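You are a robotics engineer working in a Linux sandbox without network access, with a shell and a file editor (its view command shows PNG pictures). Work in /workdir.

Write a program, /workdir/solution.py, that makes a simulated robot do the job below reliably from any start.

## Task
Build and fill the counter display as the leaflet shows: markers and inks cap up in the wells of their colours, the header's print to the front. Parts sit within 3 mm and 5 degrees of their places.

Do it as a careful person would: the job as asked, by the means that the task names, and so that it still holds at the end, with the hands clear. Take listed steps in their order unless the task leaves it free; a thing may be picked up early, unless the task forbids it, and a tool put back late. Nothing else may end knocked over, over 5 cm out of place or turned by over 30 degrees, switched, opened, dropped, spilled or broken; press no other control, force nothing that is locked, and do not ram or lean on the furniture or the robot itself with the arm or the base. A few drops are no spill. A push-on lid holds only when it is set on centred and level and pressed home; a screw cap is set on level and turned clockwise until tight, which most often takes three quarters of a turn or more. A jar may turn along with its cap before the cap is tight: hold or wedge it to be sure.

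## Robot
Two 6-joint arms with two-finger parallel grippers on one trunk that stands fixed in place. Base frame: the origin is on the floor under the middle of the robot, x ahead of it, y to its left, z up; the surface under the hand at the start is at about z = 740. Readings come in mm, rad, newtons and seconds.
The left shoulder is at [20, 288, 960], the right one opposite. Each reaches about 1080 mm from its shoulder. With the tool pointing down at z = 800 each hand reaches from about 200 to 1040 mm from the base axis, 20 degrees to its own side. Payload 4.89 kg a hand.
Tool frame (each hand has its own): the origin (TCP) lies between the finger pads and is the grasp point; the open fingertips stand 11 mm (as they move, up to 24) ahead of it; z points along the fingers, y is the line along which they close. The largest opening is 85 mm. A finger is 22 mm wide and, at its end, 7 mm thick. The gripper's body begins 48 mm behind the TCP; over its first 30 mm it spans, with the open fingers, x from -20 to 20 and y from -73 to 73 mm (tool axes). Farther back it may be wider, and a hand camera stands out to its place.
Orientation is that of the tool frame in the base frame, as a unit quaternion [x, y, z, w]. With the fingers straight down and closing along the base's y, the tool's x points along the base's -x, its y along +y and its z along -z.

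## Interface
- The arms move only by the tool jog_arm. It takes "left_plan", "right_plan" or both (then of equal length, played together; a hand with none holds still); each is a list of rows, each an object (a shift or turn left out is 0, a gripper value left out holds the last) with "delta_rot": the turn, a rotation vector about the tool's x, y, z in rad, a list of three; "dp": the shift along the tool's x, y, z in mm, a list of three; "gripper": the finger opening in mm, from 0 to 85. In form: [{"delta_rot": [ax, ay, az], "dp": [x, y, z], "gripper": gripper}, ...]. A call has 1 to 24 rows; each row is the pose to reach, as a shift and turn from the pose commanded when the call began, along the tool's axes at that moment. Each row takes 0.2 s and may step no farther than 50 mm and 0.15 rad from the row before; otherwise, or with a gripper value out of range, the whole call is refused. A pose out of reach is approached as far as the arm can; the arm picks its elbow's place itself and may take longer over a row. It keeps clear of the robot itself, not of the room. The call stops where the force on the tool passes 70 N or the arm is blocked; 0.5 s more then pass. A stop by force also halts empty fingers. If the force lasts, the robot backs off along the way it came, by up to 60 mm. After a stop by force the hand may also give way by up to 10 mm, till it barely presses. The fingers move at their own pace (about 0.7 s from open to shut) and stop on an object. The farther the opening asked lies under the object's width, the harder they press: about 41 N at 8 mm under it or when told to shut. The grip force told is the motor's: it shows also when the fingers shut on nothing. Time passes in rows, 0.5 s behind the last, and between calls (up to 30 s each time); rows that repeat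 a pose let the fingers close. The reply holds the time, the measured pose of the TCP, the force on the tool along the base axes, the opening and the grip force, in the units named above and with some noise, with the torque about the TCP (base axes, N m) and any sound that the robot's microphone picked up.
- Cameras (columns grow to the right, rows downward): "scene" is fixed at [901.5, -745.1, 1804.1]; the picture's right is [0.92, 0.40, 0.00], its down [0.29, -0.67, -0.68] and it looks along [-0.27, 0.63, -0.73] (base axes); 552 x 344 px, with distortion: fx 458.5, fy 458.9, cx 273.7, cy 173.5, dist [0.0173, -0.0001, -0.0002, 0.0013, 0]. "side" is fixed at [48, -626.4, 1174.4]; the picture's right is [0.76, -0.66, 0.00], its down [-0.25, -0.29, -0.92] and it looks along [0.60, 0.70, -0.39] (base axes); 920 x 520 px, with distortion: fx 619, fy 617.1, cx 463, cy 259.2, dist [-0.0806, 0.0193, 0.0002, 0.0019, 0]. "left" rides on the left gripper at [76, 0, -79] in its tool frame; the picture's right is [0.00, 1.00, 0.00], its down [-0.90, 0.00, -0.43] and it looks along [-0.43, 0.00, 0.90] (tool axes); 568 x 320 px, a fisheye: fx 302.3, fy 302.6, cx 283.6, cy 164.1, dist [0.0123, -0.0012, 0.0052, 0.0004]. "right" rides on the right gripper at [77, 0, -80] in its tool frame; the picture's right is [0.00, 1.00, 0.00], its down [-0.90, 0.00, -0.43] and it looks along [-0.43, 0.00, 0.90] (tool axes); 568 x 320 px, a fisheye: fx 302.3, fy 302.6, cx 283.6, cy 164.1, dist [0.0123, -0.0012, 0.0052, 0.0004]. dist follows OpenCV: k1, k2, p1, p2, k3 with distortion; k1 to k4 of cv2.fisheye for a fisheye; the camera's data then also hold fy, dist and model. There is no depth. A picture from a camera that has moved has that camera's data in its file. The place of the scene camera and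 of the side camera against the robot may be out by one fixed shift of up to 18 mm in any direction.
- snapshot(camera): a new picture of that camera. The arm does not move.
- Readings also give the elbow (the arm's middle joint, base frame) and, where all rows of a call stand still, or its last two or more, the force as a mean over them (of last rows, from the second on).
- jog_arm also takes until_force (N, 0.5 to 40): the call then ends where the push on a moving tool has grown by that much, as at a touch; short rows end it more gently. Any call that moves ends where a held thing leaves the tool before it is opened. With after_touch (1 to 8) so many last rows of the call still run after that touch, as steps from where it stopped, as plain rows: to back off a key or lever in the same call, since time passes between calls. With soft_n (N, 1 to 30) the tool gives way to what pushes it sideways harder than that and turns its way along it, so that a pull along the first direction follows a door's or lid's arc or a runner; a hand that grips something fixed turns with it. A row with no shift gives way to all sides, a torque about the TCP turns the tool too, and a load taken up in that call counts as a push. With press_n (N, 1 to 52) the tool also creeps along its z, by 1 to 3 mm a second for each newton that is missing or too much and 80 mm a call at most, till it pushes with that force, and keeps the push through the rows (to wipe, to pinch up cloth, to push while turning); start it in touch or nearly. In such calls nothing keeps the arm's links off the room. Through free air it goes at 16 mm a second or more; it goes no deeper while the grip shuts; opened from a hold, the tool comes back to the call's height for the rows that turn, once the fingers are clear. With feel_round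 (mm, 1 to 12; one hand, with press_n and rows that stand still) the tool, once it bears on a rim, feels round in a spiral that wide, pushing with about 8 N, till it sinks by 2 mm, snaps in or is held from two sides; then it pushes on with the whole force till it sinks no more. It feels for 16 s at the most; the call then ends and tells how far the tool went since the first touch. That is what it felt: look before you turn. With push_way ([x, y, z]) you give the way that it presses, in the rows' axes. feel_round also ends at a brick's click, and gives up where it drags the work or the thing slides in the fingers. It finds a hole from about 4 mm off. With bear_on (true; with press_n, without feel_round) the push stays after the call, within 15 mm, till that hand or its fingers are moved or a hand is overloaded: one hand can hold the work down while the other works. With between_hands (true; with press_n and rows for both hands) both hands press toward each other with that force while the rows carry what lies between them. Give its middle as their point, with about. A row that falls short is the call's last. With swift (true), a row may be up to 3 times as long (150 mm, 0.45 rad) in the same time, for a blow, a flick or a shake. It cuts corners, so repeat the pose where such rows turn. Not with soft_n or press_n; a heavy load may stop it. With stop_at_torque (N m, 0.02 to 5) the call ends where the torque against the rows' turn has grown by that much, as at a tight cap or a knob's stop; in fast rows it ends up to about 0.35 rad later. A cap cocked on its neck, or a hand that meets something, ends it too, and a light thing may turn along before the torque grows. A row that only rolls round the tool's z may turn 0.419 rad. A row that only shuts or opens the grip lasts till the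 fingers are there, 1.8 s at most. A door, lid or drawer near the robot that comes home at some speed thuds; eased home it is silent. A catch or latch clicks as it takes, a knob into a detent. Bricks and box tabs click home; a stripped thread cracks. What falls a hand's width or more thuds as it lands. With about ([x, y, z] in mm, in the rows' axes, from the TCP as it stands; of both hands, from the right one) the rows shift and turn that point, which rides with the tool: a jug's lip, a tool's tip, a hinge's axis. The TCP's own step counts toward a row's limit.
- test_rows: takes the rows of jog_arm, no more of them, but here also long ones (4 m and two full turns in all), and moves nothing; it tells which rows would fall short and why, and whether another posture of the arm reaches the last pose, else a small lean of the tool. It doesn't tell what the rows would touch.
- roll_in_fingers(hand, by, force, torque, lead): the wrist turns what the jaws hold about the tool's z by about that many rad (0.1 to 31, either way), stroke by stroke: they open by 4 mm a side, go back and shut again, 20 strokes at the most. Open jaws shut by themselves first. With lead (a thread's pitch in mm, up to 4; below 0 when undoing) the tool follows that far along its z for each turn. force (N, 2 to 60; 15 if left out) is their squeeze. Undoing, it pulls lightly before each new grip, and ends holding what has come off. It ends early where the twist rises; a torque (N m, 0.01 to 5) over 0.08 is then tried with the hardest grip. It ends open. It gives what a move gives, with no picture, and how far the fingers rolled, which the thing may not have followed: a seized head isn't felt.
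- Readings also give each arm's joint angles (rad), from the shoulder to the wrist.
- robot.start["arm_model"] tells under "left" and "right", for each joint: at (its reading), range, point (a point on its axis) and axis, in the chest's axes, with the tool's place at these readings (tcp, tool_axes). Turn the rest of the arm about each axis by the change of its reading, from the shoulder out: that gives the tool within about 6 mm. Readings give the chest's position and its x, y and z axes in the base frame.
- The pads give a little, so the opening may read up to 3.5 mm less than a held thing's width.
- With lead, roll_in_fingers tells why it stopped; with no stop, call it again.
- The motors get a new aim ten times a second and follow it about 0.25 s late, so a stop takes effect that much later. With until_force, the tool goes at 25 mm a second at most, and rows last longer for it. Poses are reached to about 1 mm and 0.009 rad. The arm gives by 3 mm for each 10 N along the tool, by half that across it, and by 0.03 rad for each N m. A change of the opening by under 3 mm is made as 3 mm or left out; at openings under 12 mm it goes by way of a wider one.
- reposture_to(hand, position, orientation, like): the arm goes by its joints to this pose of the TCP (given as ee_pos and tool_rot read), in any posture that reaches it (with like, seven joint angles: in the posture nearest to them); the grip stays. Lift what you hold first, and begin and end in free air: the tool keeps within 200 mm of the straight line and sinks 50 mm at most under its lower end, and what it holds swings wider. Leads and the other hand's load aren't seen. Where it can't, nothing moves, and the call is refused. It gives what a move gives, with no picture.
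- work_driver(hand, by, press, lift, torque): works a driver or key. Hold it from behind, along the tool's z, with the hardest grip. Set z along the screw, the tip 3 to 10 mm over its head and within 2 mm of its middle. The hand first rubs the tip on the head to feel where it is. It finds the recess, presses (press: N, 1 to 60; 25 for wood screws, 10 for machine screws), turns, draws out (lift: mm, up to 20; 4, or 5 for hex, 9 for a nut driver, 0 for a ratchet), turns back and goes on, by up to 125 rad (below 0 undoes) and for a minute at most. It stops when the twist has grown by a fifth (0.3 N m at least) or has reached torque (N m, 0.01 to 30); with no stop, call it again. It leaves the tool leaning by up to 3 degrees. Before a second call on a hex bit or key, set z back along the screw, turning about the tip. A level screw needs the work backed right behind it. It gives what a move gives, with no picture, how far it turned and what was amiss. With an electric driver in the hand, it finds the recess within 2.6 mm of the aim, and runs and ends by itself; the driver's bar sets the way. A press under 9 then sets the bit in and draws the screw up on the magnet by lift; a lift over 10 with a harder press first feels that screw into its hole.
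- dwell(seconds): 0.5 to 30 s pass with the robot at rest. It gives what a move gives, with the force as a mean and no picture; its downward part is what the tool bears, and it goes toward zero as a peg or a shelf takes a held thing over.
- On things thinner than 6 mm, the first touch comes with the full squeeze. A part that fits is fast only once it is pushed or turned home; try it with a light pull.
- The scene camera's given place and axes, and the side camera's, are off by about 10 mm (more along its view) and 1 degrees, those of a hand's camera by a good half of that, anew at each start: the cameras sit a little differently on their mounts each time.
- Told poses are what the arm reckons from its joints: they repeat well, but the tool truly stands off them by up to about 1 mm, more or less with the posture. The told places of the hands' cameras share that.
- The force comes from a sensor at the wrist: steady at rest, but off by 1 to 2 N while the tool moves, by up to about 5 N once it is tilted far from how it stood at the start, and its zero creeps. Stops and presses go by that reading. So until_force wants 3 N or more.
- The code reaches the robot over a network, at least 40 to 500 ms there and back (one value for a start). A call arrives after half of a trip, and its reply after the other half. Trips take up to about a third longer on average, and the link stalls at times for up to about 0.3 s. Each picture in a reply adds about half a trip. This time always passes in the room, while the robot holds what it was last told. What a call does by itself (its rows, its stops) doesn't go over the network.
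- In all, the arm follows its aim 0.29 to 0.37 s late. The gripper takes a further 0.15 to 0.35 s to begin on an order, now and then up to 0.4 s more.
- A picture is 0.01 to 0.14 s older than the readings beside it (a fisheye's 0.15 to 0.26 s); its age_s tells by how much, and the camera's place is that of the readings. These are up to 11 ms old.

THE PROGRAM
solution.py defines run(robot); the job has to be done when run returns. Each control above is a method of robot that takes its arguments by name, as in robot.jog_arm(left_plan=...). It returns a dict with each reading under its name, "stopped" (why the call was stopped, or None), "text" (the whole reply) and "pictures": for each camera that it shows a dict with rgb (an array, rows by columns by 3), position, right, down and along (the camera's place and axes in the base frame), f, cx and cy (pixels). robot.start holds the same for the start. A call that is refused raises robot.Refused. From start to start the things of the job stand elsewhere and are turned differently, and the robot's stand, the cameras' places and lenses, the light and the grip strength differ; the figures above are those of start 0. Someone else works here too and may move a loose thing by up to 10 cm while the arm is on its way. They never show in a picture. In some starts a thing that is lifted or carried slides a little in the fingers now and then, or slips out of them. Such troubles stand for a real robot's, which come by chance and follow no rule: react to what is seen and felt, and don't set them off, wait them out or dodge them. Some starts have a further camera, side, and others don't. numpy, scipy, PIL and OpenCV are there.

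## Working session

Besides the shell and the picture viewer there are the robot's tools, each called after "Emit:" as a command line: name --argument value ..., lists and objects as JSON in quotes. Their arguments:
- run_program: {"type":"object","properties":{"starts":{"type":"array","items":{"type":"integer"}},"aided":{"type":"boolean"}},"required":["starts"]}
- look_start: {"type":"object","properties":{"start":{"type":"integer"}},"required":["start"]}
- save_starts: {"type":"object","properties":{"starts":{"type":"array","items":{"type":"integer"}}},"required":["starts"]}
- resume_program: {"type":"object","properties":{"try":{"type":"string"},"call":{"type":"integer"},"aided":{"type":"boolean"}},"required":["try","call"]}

Start 0 reads:
time_s: 0.0
left_ee_pos: [544.1, 134.4, 1027.7]
left_tool_rot: [0.0, 1.0, 0.0, 0.0]
left_contact_force: [0.0, 0.0, 0.0]
left_moment: [0.0, 0.0, 0.0]
left_opening: 85.1
left_finger_force: 0.1
left_joint angles: [0.293, 0.164, 0.0, 1.689, 1.855, 1.571, 0.293]
left_elbow: [125.1, 393.0, 1378.9]
right_ee_pos: [618.1, -324.7, 1108.9]
right_tool_rot: [0.0, 1.0, 0.0, 0.0]
right_contact_force: [0.0, 0.0, 0.0]
right_moment: [0.0, 0.0, 0.0]
right_opening: 85.1
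right_finger_force: 0.1
right_joint angles: [-0.07, 0.14, 0.0, 1.506, 1.646, 1.571, -0.07]
right_elbow: [120.0, -416.9, 1381.0]
chest position: [-0.0, -0.2, 959.8]
chest axes: [[1.0, 0.0004, 0.0], [-0.0004, 1.0, 0.0], [0.0, 0.0, 1.0]]
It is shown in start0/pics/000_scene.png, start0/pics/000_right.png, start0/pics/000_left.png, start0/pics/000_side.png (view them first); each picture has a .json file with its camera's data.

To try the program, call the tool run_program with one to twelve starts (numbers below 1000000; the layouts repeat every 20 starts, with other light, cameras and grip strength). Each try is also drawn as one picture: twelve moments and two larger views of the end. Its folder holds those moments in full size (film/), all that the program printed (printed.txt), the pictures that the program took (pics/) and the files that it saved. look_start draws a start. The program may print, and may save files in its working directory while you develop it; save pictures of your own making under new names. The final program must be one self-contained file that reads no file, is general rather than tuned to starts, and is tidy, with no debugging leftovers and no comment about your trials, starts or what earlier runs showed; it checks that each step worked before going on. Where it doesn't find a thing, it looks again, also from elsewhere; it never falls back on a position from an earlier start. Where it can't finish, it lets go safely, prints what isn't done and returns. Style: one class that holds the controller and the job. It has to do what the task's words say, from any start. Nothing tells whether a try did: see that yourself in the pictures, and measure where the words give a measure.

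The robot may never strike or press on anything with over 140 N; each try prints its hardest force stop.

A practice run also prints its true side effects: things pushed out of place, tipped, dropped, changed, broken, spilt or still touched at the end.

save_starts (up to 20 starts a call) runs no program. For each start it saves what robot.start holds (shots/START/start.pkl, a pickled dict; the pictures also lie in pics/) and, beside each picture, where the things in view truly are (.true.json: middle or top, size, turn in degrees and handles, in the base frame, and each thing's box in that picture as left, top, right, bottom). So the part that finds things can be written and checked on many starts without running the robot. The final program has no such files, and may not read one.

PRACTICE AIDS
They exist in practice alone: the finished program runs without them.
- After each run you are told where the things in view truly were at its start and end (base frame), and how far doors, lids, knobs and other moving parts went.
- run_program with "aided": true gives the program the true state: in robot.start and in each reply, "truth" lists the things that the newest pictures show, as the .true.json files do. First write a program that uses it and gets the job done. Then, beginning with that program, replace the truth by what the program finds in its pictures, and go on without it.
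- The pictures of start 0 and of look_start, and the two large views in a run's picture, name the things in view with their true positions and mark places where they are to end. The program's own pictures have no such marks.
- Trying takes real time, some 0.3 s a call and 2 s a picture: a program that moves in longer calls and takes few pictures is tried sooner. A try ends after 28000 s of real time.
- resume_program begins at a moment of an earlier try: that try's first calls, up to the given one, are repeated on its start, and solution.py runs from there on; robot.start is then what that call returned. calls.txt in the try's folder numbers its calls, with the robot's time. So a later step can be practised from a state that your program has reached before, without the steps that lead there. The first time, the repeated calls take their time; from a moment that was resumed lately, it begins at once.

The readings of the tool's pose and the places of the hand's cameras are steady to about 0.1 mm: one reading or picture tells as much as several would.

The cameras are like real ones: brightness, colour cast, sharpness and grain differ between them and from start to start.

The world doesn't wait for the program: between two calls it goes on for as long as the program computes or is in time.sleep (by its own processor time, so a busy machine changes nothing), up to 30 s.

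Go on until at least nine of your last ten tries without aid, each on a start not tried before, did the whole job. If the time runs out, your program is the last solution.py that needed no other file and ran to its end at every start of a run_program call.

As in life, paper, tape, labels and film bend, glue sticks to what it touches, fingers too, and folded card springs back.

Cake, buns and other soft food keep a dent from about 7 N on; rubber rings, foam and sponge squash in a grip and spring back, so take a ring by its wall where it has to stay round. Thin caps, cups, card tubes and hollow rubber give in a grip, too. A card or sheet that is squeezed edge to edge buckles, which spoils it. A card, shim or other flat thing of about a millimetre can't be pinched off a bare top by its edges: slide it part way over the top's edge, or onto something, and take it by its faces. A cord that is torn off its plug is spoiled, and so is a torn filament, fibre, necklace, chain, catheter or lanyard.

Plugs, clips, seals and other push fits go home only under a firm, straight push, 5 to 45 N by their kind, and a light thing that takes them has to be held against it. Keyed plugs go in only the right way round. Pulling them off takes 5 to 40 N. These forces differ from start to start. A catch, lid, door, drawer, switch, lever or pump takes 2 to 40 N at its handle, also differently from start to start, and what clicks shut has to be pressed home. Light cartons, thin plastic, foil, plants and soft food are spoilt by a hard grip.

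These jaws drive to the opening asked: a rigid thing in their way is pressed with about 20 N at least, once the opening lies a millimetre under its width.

```bash
cd /workdir; ls -laR . | head -50; for f in start0/pics/*.json; do echo $f; cat $f; echo; done; nproc; free -g; python3 -c "import cv2, numpy, scipy; print(cv2.__version__, numpy.__version__, scipy.__version__)"; pip list 2>/dev/null
```

```text
.:
total 16
drwxr-xr-x  4 agent agent 4096 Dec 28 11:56 .
drwxr-xr-x 22 root  root  4096 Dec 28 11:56 ..
drwxr-xr-x  2 agent agent 4096 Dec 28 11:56 pics
drwxr-xr-x  3 agent agent 4096 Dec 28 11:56 start0

./pics:
total 8
drwxr-xr-x 2 agent agent 4096 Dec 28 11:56 .
drwxr-xr-x 4 agent agent 4096 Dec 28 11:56 ..

./start0:
total 12
drwxr-xr-x 3 agent agent 4096 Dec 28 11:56 .
drwxr-xr-x 4 agent agent 4096 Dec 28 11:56 ..
drwxr-xr-x 2 agent agent 4096 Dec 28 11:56 pics

./start0/pics:
total 1604
drwxr-xr-x 2 agent agent   4096 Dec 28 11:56 .
drwxr-xr-x 3 agent agent   4096 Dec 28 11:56 ..
-rw-r--r-- 1 agent agent    271 Jan  1  1970 000_left.json
-rw-r--r-- 1 agent agent 309869 Jan  1  1970 000_left.png
-rw-r--r-- 1 agent agent    271 Jan  1  1970 000_right.json
-rw-r--r-- 1 agent agent 260675 Jan  1  1970 000_right.png
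-rw-r--r-- 1 agent agent    275 Jan  1  1970 000_scene.json
-rw-r--r-- 1 agent agent 286578 Jan  1  1970 000_scene.png
-rw-r--r-- 1 agent agent    271 Jan  1  1970 000_side.json
-rw-r--r-- 1 agent agent 755698 Jan  1  1970 000_side.png
start0/pics/000_left.json
{"position": [467.8, 134.8, 1106.1], "right": [-0.0007, 1.0, -0.0007], "down": [0.9027, 0.0009, 0.4301], "along": [0.4301, -0.0003, -0.9027], "f": 302.3, "cx": 283.6, "cy": 164.1, "fy": 302.6, "dist": [0.0123, -0.0012, 0.0052, 0.0004], "model": "fisheye", "age_s": 0.197}
start0/pics/000_right.json
{"position": [542.1, -324.5, 1189.0], "right": [-0.0008, 1.0, -0.001], "down": [0.9032, 0.0012, 0.4294], "along": [0.4294, -0.0005, -0.9032], "f": 302.3, "cx": 283.6, "cy": 164.1, "fy": 302.6, "dist": [0.0123, -0.0012, 0.0052, 0.0004], "model": "fisheye", "age_s": 0.244}
start0/pics/000_scene.json
{"position": [901.5, -745.1, 1804.1], "right": [0.9185, 0.3955, 0.0], "down": [0.2895, -0.6724, -0.6812], "along": [-0.2694, 0.6257, -0.7321], "f": 458.5, "cx": 273.7, "cy": 173.5, "fy": 458.9, "dist": [0.0173, -0.0001, -0.0002, 0.0013, 0], "model": "radial", "age_s": 0.097}
start0/pics/000_side.json
{"position": [48.0, -626.4, 1174.4], "right": [0.7556, -0.655, 0.0], "down": [-0.2535, -0.2924, -0.9221], "along": [0.604, 0.6968, -0.387], "f": 619.0, "cx": 463.0, "cy": 259.2, "fy": 617.1, "dist": [-0.0806, 0.0193, 0.0002, 0.0019, 0], "model": "radial", "age_s": 0.069}
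2
               total        used        free      shared  buff/cache   available
Mem:               3           0           3           0           0           3
Swap:              0           0           0
4.12.0 2.3.5 1.16.1
```

View /workdir/start0/pics/000_scene.png

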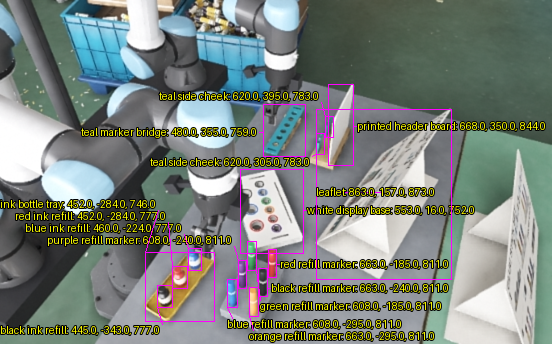

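View /workdir/start0/pics/000_right.png

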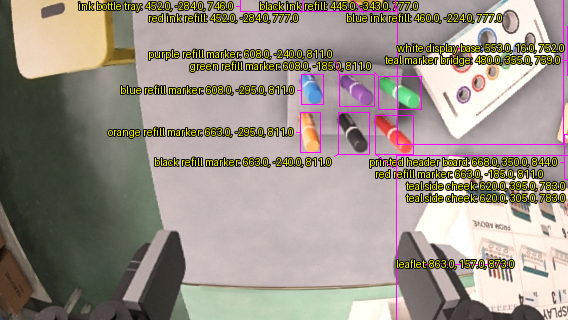

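View /workdir/start0/pics/000_left.png

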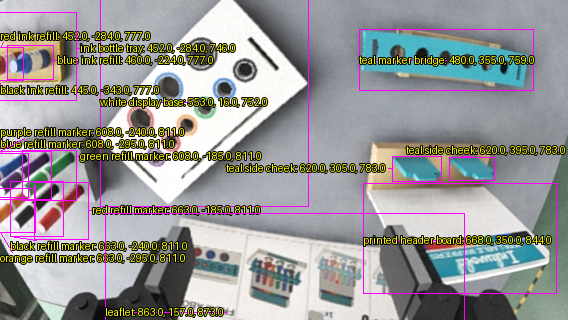

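View /workdir/start0/pics/000_side.png

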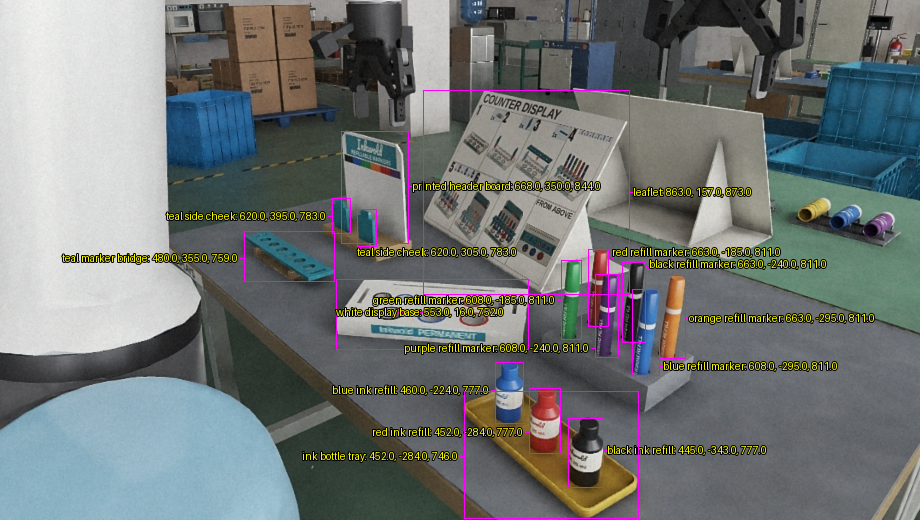

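Emit:
save_starts --starts '[0,1,2,3,4,5,6,7,8,9,10,11,12,13,14,15,16,17,18,19]'

```text
shots/0: start.pkl, pics/000_scene.true.json, pics/000_right.true.json, pics/000_left.true.json, pics/000_side.true.json
shots/1: start.pkl, pics/000_scene.true.json, pics/000_right.true.json, pics/000_left.true.json, pics/000_side.true.json
shots/2: start.pkl, pics/000_scene.true.json, pics/000_right.true.json, pics/000_left.true.json, pics/000_side.true.json
shots/3: start.pkl, pics/000_scene.true.json, pics/000_right.true.json, pics/000_left.true.json, pics/000_side.true.json
shots/4: start.pkl, pics/000_scene.true.json, pics/000_right.true.json, pics/000_left.true.json, pics/000_side.true.json
shots/5: start.pkl, pics/000_scene.true.json, pics/000_right.true.json, pics/000_left.true.json, pics/000_side.true.json
shots/6: start.pkl, pics/000_scene.true.json, pics/000_right.true.json, pics/000_left.true.json, pics/000_side.true.json
shots/7: start.pkl, pics/000_scene.true.json, pics/000_right.true.json, pics/000_left.true.json, pics/000_side.true.json
shots/8: start.pkl, pics/000_scene.true.json, pics/000_right.true.json, pics/000_left.true.json, pics/000_side.true.json
shots/9: start.pkl, pics/000_scene.true.json, pics/000_right.true.json, pics/000_left.true.json, pics/000_side.true.json
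shots/10: start.pkl, pics/000_scene.true.json, pics/000_right.true.json, pics/000_left.true.json, pics/000_side.true.json
shots/11: start.pkl, pics/000_scene.true.json, pics/000_right.true.json, pics/000_left.true.json, pics/000_side.true.json
shots/12: start.pkl, pics/000_scene.true.json, pics/000_right.true.json, pics/000_left.true.json, pics/000_side.true.json
shots/13: start.pkl, pics/000_scene.true.json, pics/000_right.true.json, pics/000_left.true.json, pics/000_side.true.json
shots/14: start.pkl, pics/000_scene.true.json, pics/000_right.true.json, pics/000_left.true.json, pics/000_side.true.json
shots/15: start.pkl, pics/000_scene.true.json, pics/000_right.true.json, pics/000_left.true.json, pics/000_side.true.json
shots/16: start.pkl, pics/000_scene.true.json, pics/000_right.true.json, pics/000_left.true.json, pics/000_side.true.json
shots/17: start.pkl, pics/000_scene.true.json, pics/000_right.true.json, pics/000_left.true.json, pics/000_side.true.json
shots/18: start.pkl, pics/000_scene.true.json, pics/000_right.true.json, pics/000_left.true.json, pics/000_side.true.json
shots/19: start.pkl, pics/000_scene.true.json, pics/000_right.true.json, pics/000_left.true.json, pics/000_side.true.json
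```

```bash
cd /workdir; ls shots/0 shots/0/pics; cat shots/0/pics/000_scene.true.json; python3 -c "
import pickle
s=pickle.load(open('shots/0/start.pkl','rb'))
for k,v in s.items():
    if k=='pictures':
        for c,p in v.items(): print(c,{a:(b.shape if a=='rgb' else b) for a,b in p.items()})
    else: print(k,v)
"
```

```text
shots/0:
pics
start.pkl

shots/0/pics:
000_left.json
000_left.png
000_left.true.json
000_right.json
000_right.png
000_right.true.json
000_scene.json
000_scene.png
000_scene.true.json
000_side.json
000_side.png
000_side.true.json
{"time_s": 0.0, "things": [{"name": "white display base", "centre": [553.0, 16.0, 752.0], "size": [260.0, 140.0, 24.0], "yaw": -49.0, "tilt": 0, "foot_top_z": [740.0, 764.0], "box": [240, 169, 303, 253]}, {"name": "teal side cheek", "centre": [620.0, 395.0, 783.0], "size": [50.0, 6.0, 78.0], "yaw": -90.0, "tilt": 0, "foot_top_z": [744.0, 822.0], "box": [325, 116, 333, 137]}, {"name": "teal side cheek", "centre": [620.0, 305.0, 783.0], "size": [50.0, 6.0, 78.0], "yaw": -90.0, "tilt": 0, "foot_top_z": [744.0, 822.0], "box": [316, 133, 324, 154]}, {"name": "printed header board", "centre": [668.0, 350.0, 844.0], "size": [200.0, 4.0, 200.0], "yaw": -90.0, "tilt": 1, "foot_top_z": [744.0, 944.0], "box": [328, 84, 353, 165]}, {"name": "teal marker bridge", "centre": [480.0, 355.0, 759.0], "size": [256.0, 48.0, 6.0], "yaw": -90.0, "tilt": 0, "foot_top_z": [756.0, 762.0], "box": [263, 104, 305, 156]}, {"name": "black refill marker", "centre": [663.0, -240.0, 811.0], "size": [19.0, 19.0, 135.0], "yaw": -90.0, "tilt": 0, "foot_top_z": [744.0, 879.0], "box": [258, 268, 267, 296]}, {"name": "blue refill marker", "centre": [608.0, -295.0, 811.0], "size": [19.0, 19.0, 135.0], "yaw": -90.0, "tilt": 0, "foot_top_z": [744.0, 879.0], "box":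 [227, 279, 237, 307]}, {"name": "green refill marker", "centre": [608.0, -185.0, 811.0], "size": [19.0, 19.0, 135.0], "yaw": -90.0, "tilt": 0, "foot_top_z": [744.0, 879.0], "box": [247, 241, 256, 270]}, {"name": "orange refill marker", "centre": [663.0, -295.0, 811.0], "size": [19.0, 19.0, 135.0], "yaw": -90.0, "tilt": 0, "foot_top_z": [744.0, 879.0], "box": [249, 287, 258, 316]}, {"name": "red refill marker", "centre": [663.0, -185.0, 811.0], "size": [19.0, 19.0, 135.0], "yaw": -90.0, "tilt": 0, "foot_top_z": [744.0, 879.0], "box": [268, 249, 276, 277]}, {"name": "purple refill marker", "centre": [608.0, -240.0, 811.0], "size": [19.0, 19.0, 135.0], "yaw": -90.0, "tilt": 0, "foot_top_z": [744.0, 879.0], "box": [238, 260, 246, 288]}, {"name": "black ink refill", "centre": [445.0, -343.0, 777.0], "size": [30.0, 30.0, 67.0], "yaw": -97.0, "tilt": 0, "foot_top_z": [744.0, 811.0], "box": [157, 285, 172, 307]}, {"name": "blue ink refill", "centre": [460.0, -224.0, 777.0], "size": [30.0, 30.0, 67.0], "yaw": -97.0, "tilt": 0, "foot_top_z": [744.0, 811.0], "box": [188, 248, 201, 270]}, {"name": "red ink refill", "centre": [452.0, -284.0, 777.0], "size": [30.0, 30.0, 67.0], "yaw": -97.0, "tilt": 0, "foot_top_z": [744.0, 811.0], "box": [172, 266, 187, 288]}, {"name": "leaflet", "centre": [863.0, 157.0, 873.0], "size": [420.0, 193.0, 265.0], "yaw": -101.0, "tilt": 0, "foot_top_z": [740.0, 1005.0], "box": [316, 109, 451, 279]}, {"name": "ink bottle tray", "centre": [452.0, -284.0, 746.0], "size": [200.0, 75.0, 12.0], "yaw": -97.0, "tilt": 0, "foot_top_z": [740.0, 752.0], "box": [145, 252, 214, 321]}]}stopped None
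text time_s: 0.0
left_ee_pos: [544.1, 134.4, 1027.7]
left_tool_rot: [0.0, 1.0, 0.0, 0.0]
left_contact_force: [0.0, 0.0, 0.0]
left_moment: [0.0, 0.0, 0.0]
left_opening: 85.1
left_finger_force: 0.1
left_joint angles: [0.293, 0.164, 0.0, 1.689, 1.855, 1.571, 0.293]
left_elbow: [125.1, 393.0, 1378.9]
right_ee_pos: [618.1, -324.7, 1108.9]
right_tool_rot: [0.0, 1.0, 0.0, 0.0]
right_contact_force: [0.0, 0.0, 0.0]
right_moment: [0.0, 0.0, 0.0]
right_opening: 85.1
right_finger_force: 0.1
right_joint angles: [-0.07, 0.14, 0.0, 1.506, 1.646, 1.571, -0.07]
right_elbow: [120.0, -416.9, 1381.0]
chest position: [-0.0, -0.2, 959.8]
chest axes: [[1.0, 0.0004, 0.0], [-0.0004, 1.0, 0.0], [0.0, 0.0, 1.0]]
time_s 0.0
left_ee_pos [544.1, 134.4, 1027.7]
left_tool_rot [0.0, 1.0, 0.0, 0.0]
left_contact_force [0.0, 0.0, 0.0]
left_moment [0.0, 0.0, 0.0]
left_opening 85.1
left_finger_force 0.1
left_joint angles [0.293, 0.164, 0.0, 1.689, 1.855, 1.571, 0.293]
left_elbow [125.1, 393.0, 1378.9]
right_ee_pos [618.1, -324.7, 1108.9]
right_tool_rot [0.0, 1.0, 0.0, 0.0]
right_contact_force [0.0, 0.0, 0.0]
right_moment [0.0, 0.0, 0.0]
right_opening 85.1
right_finger_force 0.1
right_joint angles [-0.07, 0.14, 0.0, 1.506, 1.646, 1.571, -0.07]
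right_elbow [120.0, -416.9, 1381.0]
chest position [-0.0, -0.2, 959.8]
chest axes [[1.0, 0.0004, 0.0], [-0.0004, 1.0, 0.0], [0.0, 0.0, 1.0]]
scene {'position': array([ 901.5, -745.1, 1804.1]), 'right': array([0.9185, 0.3955, 0.    ]), 'down': array([ 0.2895, -0.6724, -0.6812]), 'along': array([-0.2694,  0.6257, -0.7321]), 'f': 458.5, 'cx': 273.7, 'cy': 173.5, 'fy': 458.9, 'dist': array([ 0.0173, -0.0001, -0.0002,  0.0013,  0.    ]), 'model': 'radial', 'age_s': 0.097, 'rgb': (344, 552, 3)}
right {'position': array([ 542.1, -324.5, 1189. ]), 'right': array([-8.e-04,  1.e+00, -1.e-03]), 'down': array([0.9032, 0.0012, 0.4294]), 'along': array([ 4.294e-01, -5.000e-04, -9.032e-01]), 'f': 302.3, 'cx': 283.6, 'cy': 164.1, 'fy': 302.6, 'dist': array([ 0.0123, -0.0012,  0.0052,  0.0004]), 'model': 'fisheye', 'age_s': 0.244, 'rgb': (320, 568, 3)}
left {'position': array([ 467.8,  134.8, 1106.1]), 'right': array([-7.e-04,  1.e+00, -7.e-04]), 'down': array([9.027e-01, 9.000e-04, 4.301e-01]), 'along': array([ 4.301e-01, -3.000e-04, -9.027e-01]), 'f': 302.3, 'cx': 283.6, 'cy': 164.1, 'fy': 302.6, 'dist': array([ 0.0123, -0.0012,  0.0052,  0.0004]), 'model': 'fisheye', 'age_s': 0.197, 'rgb': (320, 568, 3)}
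side {'position': array([  48. , -626.4, 1174.4]), 'right': array([ 0.7556, -0.655 ,  0.    ]), 'down': array([-0.2535, -0.2924, -0.9221]), 'along': array([ 0.604 ,  0.6968, -0.387 ]), 'f': 619.0, 'cx': 463.0, 'cy': 259.2, 'fy': 617.1, 'dist': array([-0.0806,  0.0193,  0.0002,  0.0019,  0.    ]), 'model': 'radial', 'age_s': 0.069, 'rgb': (520, 920, 3)}
arm_model {'left': {'at': [0.29252, 0.16493, 0.0, 1.68948, 1.85494, 1.5708, 0.29269], 'range': [[-2.96706, 2.96706], [-1.65806, 1.95477], [0.0, 0.0], [0.03491, 2.86234], [-1.15192, 4.76475], [-2.96706, 2.96706], [-3.05433, 3.05433]], 'point': [[60.0, 420.0, 0.0], [20.2, 287.9, 0.0], [20.2, 287.9, 0.0], [124.8, 393.2, 419.2], [485.1, 284.6, 309.6], [448.5, 163.0, 309.6], [544.3, 134.2, 209.6]], 'axis': [[0.0, 0.0, -1.0], [0.2884, 0.9575, 0.0], [0.0, 0.0, 0.0], [0.2884, 0.9575, 0.0], [-0.2884, -0.9575, 0.0], [0.9575, -0.2884, 0.0006], [-0.0006, 0.0001, 1.0]], 'slides': [False, False, False, False, False, False, False], 'tcp': [544.4, 134.2, 67.6], 'tool_axes': [[-1.0, -0.0002, -0.0006], [-0.0002, 1.0, -0.0001], [0.0006, -0.0001, -1.0]]}, 'right': {'at': [-0.06999, 0.13963, 0.0, 1.50692, 1.64637, 1.57115, -0.07051], 'range': [[-2.96706, 2.96706], [-1.65806, 1.95477], [0.0, 0.0], [0.03491, 2.86234], [-1.15192, 4.76475], [-2.96706, 2.96706], [-3.05433, 3.05433]], 'point': [[60.0, -420.0, 0.0], [69.7, -282.3, 0.0], [69.7, -282.3, 0.0], [119.5, -417.2, 420.9], [509.4, -444.5, 391.2], [518.3, -317.8, 391.2], [618.0, -324.9, 291.2]], 'axis': [[0.0, 0.0, 1.0], [0.07, 0.9975, 0.0], [0.0, 0.0, 0.0], [0.07, 0.9975, 0.0], [-0.07, -0.9975, 0.0], [-0.9975, 0.07, 0.0001], [-0.0002, -0.0004, -1.0]], 'slides': [False, False, False, False, False, False, False], 'tcp': [618.0, -324.9, 149.2], 'tool_axes': [[-1.0, -0.0005, 0.0002], [-0.0005, 1.0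, -0.0004], [-0.0002, -0.0004, -1.0]]}}
```

```bash
cd /workdir; cat > summ.py <<'E'
import pickle, json, glob
for s in range(20):
    st=pickle.load(open(f'shots/{s}/start.pkl','rb'))
    th={}
    for f in glob.glob(f'shots/{s}/pics/*.true.json'):
        for t in json.load(open(f))['things']:
            th[(t['name'],tuple(t['centre']))]=t
    print('==',s,list(st['pictures']),st['left_ee_pos'],st['right_ee_pos'],st['chest position'],st['chest axes'][0], 'scene',st['pictures']['scene']['position'])
    mk=[]
    for k in sorted(th):
        t=th[k]
        if 'marker' in k[0] and 'bridge' not in k[0] or 'ink refill' in k[0]:
            mk.append(f"{k[0].split()[0]}{[int(a) for a in t['centre']]}")
        else: print('  ',k[0],t['centre'],t['size'],t['yaw'],t['foot_top_z'])
    print('  ',' '.join(mk))
E
python3 summ.py | sed 's/\.0//g' | cut -c1-260
```

```text
== 0 ['scene', 'right', 'left', 'side'] [544.1, 134.4, 1027.7] [618.1, -324.7, 1108.9] [-0, -0.2, 959.8] [1, 0004, 0] scene [ 901.5 -745.1 1804.1]
   ink bottle tray [452, -284, 746] [200, 75, 12] -97 [740, 752]
   leaflet [863, 157, 873] [420, 193, 265] -101 [740, 1005]
   printed header board [668, 350, 844] [200, 4, 200] -90 [744, 944]
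   teal marker bridge [480, 355, 759] [256, 48, 6] -90 [756, 762]
   teal side cheek [620, 305, 783] [50, 6, 78] -90 [744, 822]
   teal side cheek [620, 395, 783] [50, 6, 78] -90 [744, 822]
   white display base [553, 16, 752] [260, 140, 24] -49 [740, 764]
   black[445, -343, 777] black[663, -240, 811] blue[460, -224, 777] blue[608, -295, 811] green[608, -185, 811] orange[663, -295, 811] purple[608, -240, 811] red[452, -284, 777] red[663, -185, 811]
== 1 ['scene', 'right', 'left', 'side'] [556.5, 65.7, 1063] [599, -438.8, 1106.6] [-0, -0.3, 959.9] [1, 0, 0] scene [ 155.6 -724.4 1398. ]
   ink bottle tray [439, -332, 746] [200, 75, 12] -63 [740, 752]
   leaflet [771, -175, 873] [420, 193, 265] -82 [740, 1005]
   printed header board [618, 250, 844] [200, 4, 200] -90 [744, 944]
   teal marker bridge [430, 255, 759] [256, 48, 6] -90 [756, 762]
   teal side cheek [570, 205, 783] [50, 6, 78] -90 [744, 822]
   teal side cheek [570, 295, 783] [50, 6, 78] -90 [744, 822]
   white display base [459, -69, 752] [260, 140, 24] 91 [740, 764]
   black[466, -386, 777] black[612, -340, 811] blue[411, -279, 777] blue[557, -395, 811] green[557, -285, 811] orange[612, -395, 811] purple[557, -340, 811] red[439, -332, 777] red[612, -285, 811]
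== 2 ['scene', 'right', 'left', 'side'] [556.5, 65.9, 1086.1] [532.1, -348.1, 1035.7] [-0.1, 0, 959.9] [1, 0, 0] scene [ 718.3  634.1 1475.7]
   ink bottle tray [492, -397, 746] [200, 75, 12] -87 [740, 752]
   leaflet [873, 15, 873] [420, 193, 265] -94 [740, 1005]
   printed header board [668, 250, 844] [200, 4, 200] -90 [744, 944]
   teal marker bridge [480, 255, 759] [256, 48, 6] -90 [756, 762]
   teal side cheek [620, 205, 783] [50, 6, 78] -90 [744, 822]
   teal side cheek [620, 295, 783] [50, 6, 78] -90 [744, 822]
   white display base [525, -81, 752] [260, 140, 24] 127 [740, 764]
   black[495, -457, 777] black[662, -340, 811] blue[490, -337, 777] blue[607, -395, 811] green[607, -285, 811] orange[662, -395, 811] purple[607, -340, 811] red[492, -397, 777] red[662, -285, 811]
== 3 ['scene', 'right', 'left', 'side'] [558.4, 46, 1039.1] [480.1, -397.9, 1046.1] [0, 0.1, 960.1] [1, 0004, 0] scene [ 763.8 -720.  1463.7]
   ink bottle tray [542, -332, 746] [200, 75, 12] -53 [740, 752]
   leaflet [909, -76, 873] [420, 193, 265] -86 [740, 1005]
   printed header board [718, 200, 844] [200, 4, 200] -90 [744, 944]
   teal marker bridge [530, 205, 759] [256, 48, 6] -90 [756, 762]
   teal side cheek [670, 155, 783] [50, 6, 78] -90 [744, 822]
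   teal side cheek [670, 245, 783] [50, 6, 78] -90 [744, 822]
   white display base [588, -49, 752] [260, 140, 24] -167 [740, 764]
   black[578, -380, 777] black[713, -390, 811] blue[506, -284, 777] blue[658, -445, 811] green[658, -335, 811] orange[713, -445, 811] purple[658, -390, 811] red[542, -332, 777] red[713, -335, 811]
== 4 ['scene', 'right', 'left', 'side'] [474.3, -18.6, 1115.3] [461.8, -432.9, 1012.9] [0, -0, 959.9] [1, 0004, 0] scene [ 284.2  574.2 1511.3]
   ink bottle tray [359, -391, 746] [200, 75, 12] -97 [740, 752]
   leaflet [759, -150, 873] [420, 193, 265] -96 [740, 1005]
   printed header board [518, 200, 844] [200, 4, 200] -90 [744, 944]
   teal marker bridge [330, 205, 759] [256, 48, 6] -90 [756, 762]
   teal side cheek [470, 155, 783] [50, 6, 78] -90 [744, 822]
   teal side cheek [470, 245, 783] [50, 6, 78] -90 [744, 822]
   white display base [429, -118, 752] [260, 140, 24] 8 [740, 764]
   black[352, -450, 777] black[513, -390, 811] blue[367, -331, 777] blue[458, -445, 811] green[458, -335, 811] orange[513, -445, 811] purple[458, -390, 811] red[359, -391, 777] red[513, -335, 811]
== 5 ['scene', 'right', 'left', 'side'] [542.8, 141.7, 1041.9] [474.4, -388.6, 1045.5] [0, -0.1, 960] [1, 0004, 0] scene [ 708.7 -545.8 1601.8]
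   ink bottle tray [538, -332, 746] [200, 75, 12] -93 [740, 752]
   leaflet [909, -12, 873] [420, 193, 265] -86 [740, 1005]
   printed header board [668, 250, 844] [200, 4, 200] -90 [744, 944]
   teal marker bridge [480, 255, 759] [256, 48, 6] -90 [756, 762]
   teal side cheek [620, 205, 783] [50, 6, 78] -90 [744, 822]
   teal side cheek [620, 295, 783] [50, 6, 78] -90 [744, 822]
   white display base [505, -39, 752] [260, 140, 24] 17 [740, 764]
   black[535, -392, 777] black[663, -340, 811] blue[541, -272, 777] blue[608, -395, 811] green[608, -285, 811] orange[663, -395, 811] purple[608, -340, 811] red[538, -332, 777] red[663, -285, 811]
== 6 ['scene', 'right', 'left', 'side'] [585.5, 171.1, 1093.9] [489.4, -273.2, 1062.8] [0, 0.1, 960] [1, 0, 0] scene [  -8.9 -603.2 1375.2]
   ink bottle tray [324, -322, 746] [200, 75, 12] -85 [740, 752]
   leaflet [750, -102, 873] [420, 193, 265] -84 [740, 1005]
   printed header board [568, 300, 844] [200, 4, 200] -90 [744, 944]
   teal marker bridge [380, 305, 759] [256, 48, 6] -90 [756, 762]
   teal side cheek [520, 255, 783] [50, 6, 78] -90 [744, 822]
   teal side cheek [520, 345, 783] [50, 6, 78] -90 [744, 822]
   white display base [434, -29, 752] [260, 140, 24] -6 [740, 764]
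   black[329, -382, 777] black[562, -290, 811] blue[319, -262, 777] blue[507, -345, 811] green[507, -235, 811] orange[562, -345, 811] purple[507, -290, 811] red[324, -322, 777] red[562, -235, 811]
== 7 ['scene', 'right', 'left', 'side'] [635.1, 145.4, 1029.9] [600.2, -496.8, 1027] [0.1, -0.1, 960] [1, 0004, 0] scene [ 193.2  654.7 1387.9]
   ink bottle tray [457, -341, 746] [200, 75, 12] -98 [740, 752]
   leaflet [819, -157, 873] [420, 193, 265] -87 [740, 1005]
   printed header board [668, 250, 844] [200, 4, 200] -90 [744, 944]
   teal marker bridge [480, 255, 759] [256, 48, 6] -90 [756, 762]
   teal side cheek [620, 205, 783] [50, 6, 78] -90 [744, 822]
   teal side cheek [620, 295, 783] [50, 6, 78] -90 [744, 822]
   white display base [508, -111, 752] [260, 140, 24] -162 [740, 764]
   black[449, -401, 777] black[663, -340, 811] blue[465, -282, 777] blue[608, -395, 811] green[608, -285, 811] orange[663, -395, 811] purple[608, -340, 811] red[457, -341, 777] red[663, -285, 811]
== 8 ['scene', 'right', 'left', 'side'] [543.9, 135, 1106.7] [650.7, -303.9, 1084.1] [0.1, -0.2, 960] [1, 0004, 0] scene [ 793.8  901.3 1746.1]
   ink bottle tray [526, -256, 746] [200, 75, 12] -94 [740, 752]
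   leaflet [891, -28, 873] [420, 193, 265] -100 [740, 1005]
   printed header board [668, 300, 844] [200, 4, 200] -90 [744, 944]
   teal marker bridge [480, 305, 759] [256, 48, 6] -90 [756, 762]
   teal side cheek [620, 255, 783] [50, 6, 78] -90 [744, 822]
   teal side cheek [620, 345, 783] [50, 6, 78] -90 [744, 822]
   white display base [516, 21, 752] [260, 140, 24] 86 [740, 764]
   black[522, -316, 777] black[663, -290, 811] blue[530, -196, 777] blue[608, -345, 811] green[608, -235, 811] orange[663, -345, 811] purple[608, -290, 811] red[526, -256, 777] red[663, -235, 811]
== 9 ['scene', 'right', 'left', 'side'] [537.3, 159.7, 1064.6] [582.5, -287.8, 1051.5] [-0.1, 0, 960.3] [1, 0, 0] scene [ 242.2  -21.2 1786.7]
   ink bottle tray [384, -269, 746] [200, 75, 12] -67 [740, 752]
   leaflet [767, -38, 873] [420, 193, 265] -92 [740, 1005]
   printed header board [568, 350, 844] [200, 4, 200] -90 [744, 944]
   teal marker bridge [380, 355, 759] [256, 48, 6] -90 [756, 762]
   teal side cheek [520, 305, 783] [50, 6, 78] -90 [744, 822]
   teal side cheek [520, 395, 783] [50, 6, 78] -90 [744, 822]
   white display base [425, 29, 752] [260, 140, 24] 75 [740, 764]
   black[407, -325, 777] black[562, -240, 811] blue[361, -214, 777] blue[507, -295, 811] green[507, -185, 811] orange[562, -295, 811] purple[507, -240, 811] red[384, -269, 777] red[562, -185, 811]
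== 10 ['scene', 'right', 'left', 'side'] [533.7, 170.7, 1065.3] [528.3, -333.3, 1056.8] [-0.1, -0.1, 960.1] [1, 0, 0] scene [ 806.4 -373.2 1630.4]
   ink bottle tray [451, -297, 746] [200, 75, 12] -97 [740, 752]
   leaflet [802, -91, 873] [420, 193, 265] -94 [740, 1005]
   printed header board [618, 300, 844] [200, 4, 200] -90 [744, 944]
   teal marker bridge [430, 305, 759] [256, 48, 6] -90 [756, 762]
   teal side cheek [570, 255, 783] [50, 6, 78] -90 [744, 822]
   teal side cheek [570, 345, 783] [50, 6, 78] -90 [744, 822]
   white display base [500, 26, 752] [260, 140, 24] -23 [740, 764]
   black[443, -357, 777] black[612, -290, 811] blue[458, -238, 777] blue[557, -345, 811] green[557, -235, 811] orange[612, -345, 811] purple[557, -290, 811] red[451, -297, 777] red[612, -235, 811]
== 11 ['scene', 'right', 'left', 'side'] [600.1, 187.2, 1049.8] [647.4, -379.4, 1110.7] [-0.2, -0.1, 959.8] [1, 0004, 0] scene [ 284.2 -699.5 1382.6]
   ink bottle tray [471, -251, 746] [200, 75, 12] -80 [740, 752]
   leaflet [851, 57, 873] [420, 193, 265] -78 [740, 1005]
   printed header board [668, 300, 844] [200, 4, 200] -90 [744, 944]
   teal marker bridge [480, 305, 759] [256, 48, 6] -90 [756, 762]
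   teal side cheek [620, 255, 783] [50, 6, 78] -90 [744, 822]
   teal side cheek [620, 345, 783] [50, 6, 78] -90 [744, 822]
   white display base [589, 18, 752] [260, 140, 24] -86 [740, 764]
   black[481, -310, 777] black[663, -290, 811] blue[461, -192, 777] blue[608, -345, 811] green[608, -235, 811] orange[663, -345, 811] purple[608, -290, 811] red[471, -251, 777] red[663, -235, 811]
== 12 ['scene', 'right', 'left', 'side'] [541.6, 144.8, 1077.5] [525.7, -313, 1044.6] [0, 0.1, 960] [1, 0, 0] scene [ 166.8  760.3 1372.8]
   ink bottle tray [453, -214, 746] [200, 75, 12] -97 [740, 752]
   leaflet [795, 29, 873] [420, 193, 265] -88 [740, 1005]
   printed header board [618, 350, 844] [200, 4, 200] -90 [744, 944]
   teal marker bridge [430, 355, 759] [256, 48, 6] -90 [756, 762]
   teal side cheek [570, 305, 783] [50, 6, 78] -90 [744, 822]
   teal side cheek [570, 395, 783] [50, 6, 78] -90 [744, 822]
   white display base [483, 57, 752] [260, 140, 24] -48 [740, 764]
   black[445, -274, 777] black[612, -240, 811] blue[460, -155, 777] blue[557, -295, 811] green[557, -185, 811] orange[612, -295, 811] purple[557, -240, 811] red[453, -214, 777] red[612, -185, 811]
== 13 ['scene', 'right', 'left', 'side'] [542, 144.4, 1097.8] [629.2, -435.2, 1047.9] [0.1, 0, 960] [1, 0, 0] scene [  25.5  656.  1396. ]
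   ink bottle tray [511, -270, 746] [200, 75, 12] -75 [740, 752]
   leaflet [806, 136, 873] [420, 193, 265] -87 [740, 1005]
   printed header board [668, 350, 844] [200, 4, 200] -90 [744, 944]
   teal marker bridge [480, 355, 759] [256, 48, 6] -90 [756, 762]
   teal side cheek [620, 305, 783] [50, 6, 78] -90 [744, 822]
   teal side cheek [620, 395, 783] [50, 6, 78] -90 [744, 822]
   white display base [528, -33, 752] [260, 140, 24] -5 [740, 764]
   black[527, -328, 777] black[662, -240, 811] blue[495, -212, 777] blue[607, -295, 811] green[607, -185, 811] orange[662, -295, 811] purple[607, -240, 811] red[511, -270, 777] red[662, -185, 811]
== 14 ['scene', 'right', 'left', 'side'] [551.2, 100.8, 1105] [603.1, -453.5, 1034.6] [-0.1, 0, 960.1] [1, 0004, 0] scene [ 186.2 -433.3 1653.5]
   ink bottle tray [365, -324, 746] [200, 75, 12] -91 [740, 752]
   leaflet [855, -60, 873] [420, 193, 265] -94 [740, 1005]
   printed header board [618, 250, 844] [200, 4, 200] -90 [744, 944]
   teal marker bridge [430, 255, 759] [256, 48, 6] -90 [756, 762]
   teal side cheek [570, 205, 783] [50, 6, 78] -90 [744, 822]
   teal side cheek [570, 295, 783] [50, 6, 78] -90 [744, 822]
   white display base [555, -39, 752] [260, 140, 24] 126 [740, 764]
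   black[364, -384, 777] black[613, -340, 811] blue[366, -264, 777] blue[558, -395, 811] green[558, -285, 811] orange[613, -395, 811] purple[558, -340, 811] red[365, -324, 777] red[613, -285, 811]
== 15 ['scene', 'right', 'left', 'side'] [542.1, 145.3, 1049.3] [538.9, -284.3, 1105] [-0, -0, 959.9] [1, 0, 0] scene [ 343.9  780.2 1426.9]
   ink bottle tray [408, -260, 746] [200, 75, 12] -112 [740, 752]
   leaflet [804, 68, 873] [420, 193, 265] -102 [740, 1005]
   printed header board [618, 350, 844] [200, 4, 200] -90 [744, 944]
   teal marker bridge [430, 355, 759] [256, 48, 6] -90 [756, 762]
   teal side cheek [570, 305, 783] [50, 6, 78] -90 [744, 822]
   teal side cheek [570, 395, 783] [50, 6, 78] -90 [744, 822]
   white display base [500, 47, 752] [260, 140, 24] 45 [740, 764]
   black[386, -315, 777] black[612, -240, 811] blue[431, -204, 777] blue[557, -295, 811] green[557, -185, 811] orange[612, -295, 811] purple[557, -240, 811] red[408, -260, 777] red[612, -185, 811]
== 16 ['scene', 'right', 'left', 'side'] [554.8, 79.5, 1048.5] [681.1, -411.5, 1060.5] [-0.2, 0.1, 960.1] [1, 0, 0] scene [ 237.1 -743.5 1378.1]
   leaflet [779, -42, 873] [420, 193, 265] -94 [740, 1005]
   printed header board [568, 300, 844] [200, 4, 200] -90 [744, 944]
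   teal marker bridge [380, 305, 759] [256, 48, 6] -90 [756, 762]
   teal side cheek [520, 255, 783] [50, 6, 78] -90 [744, 822]
   teal side cheek [520, 345, 783] [50, 6, 78] -90 [744, 822]
   white display base [544, 8, 752] [260, 140, 24] 75 [740, 764]
   black[356, -344, 777] black[562, -290, 811] blue[416, -240, 777] blue[507, -345, 811] green[507, -235, 811] orange[562, -345, 811] purple[507, -290, 811] red[386, -292, 777] red[562, -235, 811]
== 17 ['scene', 'right', 'left', 'side'] [603.2, 184.8, 1100.9] [566.3, -346.3, 1053.4] [0, -0.1, 959.9] [1, 0004, 0] scene [ 143.9 -395.8 1586.8]
   ink bottle tray [446, -249, 746] [200, 75, 12] -88 [740, 752]
   leaflet [829, -33, 873] [420, 193, 265] -94 [740, 1005]
   printed header board [618, 350, 844] [200, 4, 200] -90 [744, 944]
   teal marker bridge [430, 355, 759] [256, 48, 6] -90 [756, 762]
   teal side cheek [570, 305, 783] [50, 6, 78] -90 [744, 822]
   teal side cheek [570, 395, 783] [50, 6, 78] -90 [744, 822]
   white display base [572, 41, 752] [260, 140, 24] 115 [740, 764]
   black[448, -309, 777] black[613, -240, 811] blue[444, -189, 777] blue[558, -295, 811] green[558, -185, 811] orange[613, -295, 811] purple[558, -240, 811] red[446, -249, 777] red[613, -185, 811]
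== 18 ['scene', 'right', 'left', 'side'] [531.7, 179.2, 1114] [545.9, -300.5, 1018.1] [0, -0, 960] [1, 0, 0] scene [ 124.3 -396.5 1588.5]
   ink bottle tray [348, -167, 746] [200, 75, 12] -64 [740, 752]
   leaflet [732, -7, 873] [420, 193, 265] -92 [740, 1005]
   printed header board [518, 350, 844] [200, 4, 200] -90 [744, 944]
   teal marker bridge [330, 355, 759] [256, 48, 6] -90 [756, 762]
   teal side cheek [470, 305, 783] [50, 6, 78] -90 [744, 822]
   teal side cheek [470, 395, 783] [50, 6, 78] -90 [744, 822]
   white display base [452, 64, 752] [260, 140, 24] -18 [740, 764]
   black[375, -221, 777] black[512, -240, 811] blue[322, -113, 777] blue[457, -295, 811] green[457, -185, 811] orange[512, -295, 811] purple[457, -240, 811] red[348, -167, 777] red[512, -185, 811]
== 19 ['scene', 'right', 'left', 'side'] [558, 50.3, 1017.4] [538.3, -440.4, 1021] [0.1, -0.1, 960.1] [1, 0, 0] scene [ 988.7 -303.7 1536.7]
   ink bottle tray [351, -371, 746] [200, 75, 12] -104 [740, 752]
   leaflet [704, -114, 873] [420, 193, 265] -75 [740, 1005]
   printed header board [518, 250, 844] [200, 4, 200] -90 [744, 944]
   teal marker bridge [330, 255, 759] [256, 48, 6] -90 [756, 762]
   teal side cheek [470, 205, 783] [50, 6, 78] -90 [744, 822]
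   teal side cheek [470, 295, 783] [50, 6, 78] -90 [744, 822]
   white display base [378, -47, 752] [260, 140, 24] 52 [740, 764]
   black[337, -429, 777] black[512, -340, 811] blue[366, -313, 777] blue[457, -395, 811] green[457, -285, 811] orange[512, -395, 811] purple[457, -340, 811] red[351, -371, 777] red[512, -285, 811]
```

```bash
cd /workdir; python3 -c "
import cv2, numpy as np
ims=[]
for s in range(20):
    im=cv2.imread(f'shots/{s}/pics/000_scene.png'); im=cv2.resize(im,(480,300),interpolation=cv2.INTER_AREA)
    cv2.putText(im,str(s),(5,25),0,0.9,(0,255,255),2)
    ims.append(im)
cv2.imwrite('m.png',np.vstack([np.hstack(ims[i*4:i*4+4]) for i in range(5)]))
"
```

```text
(no output)
```

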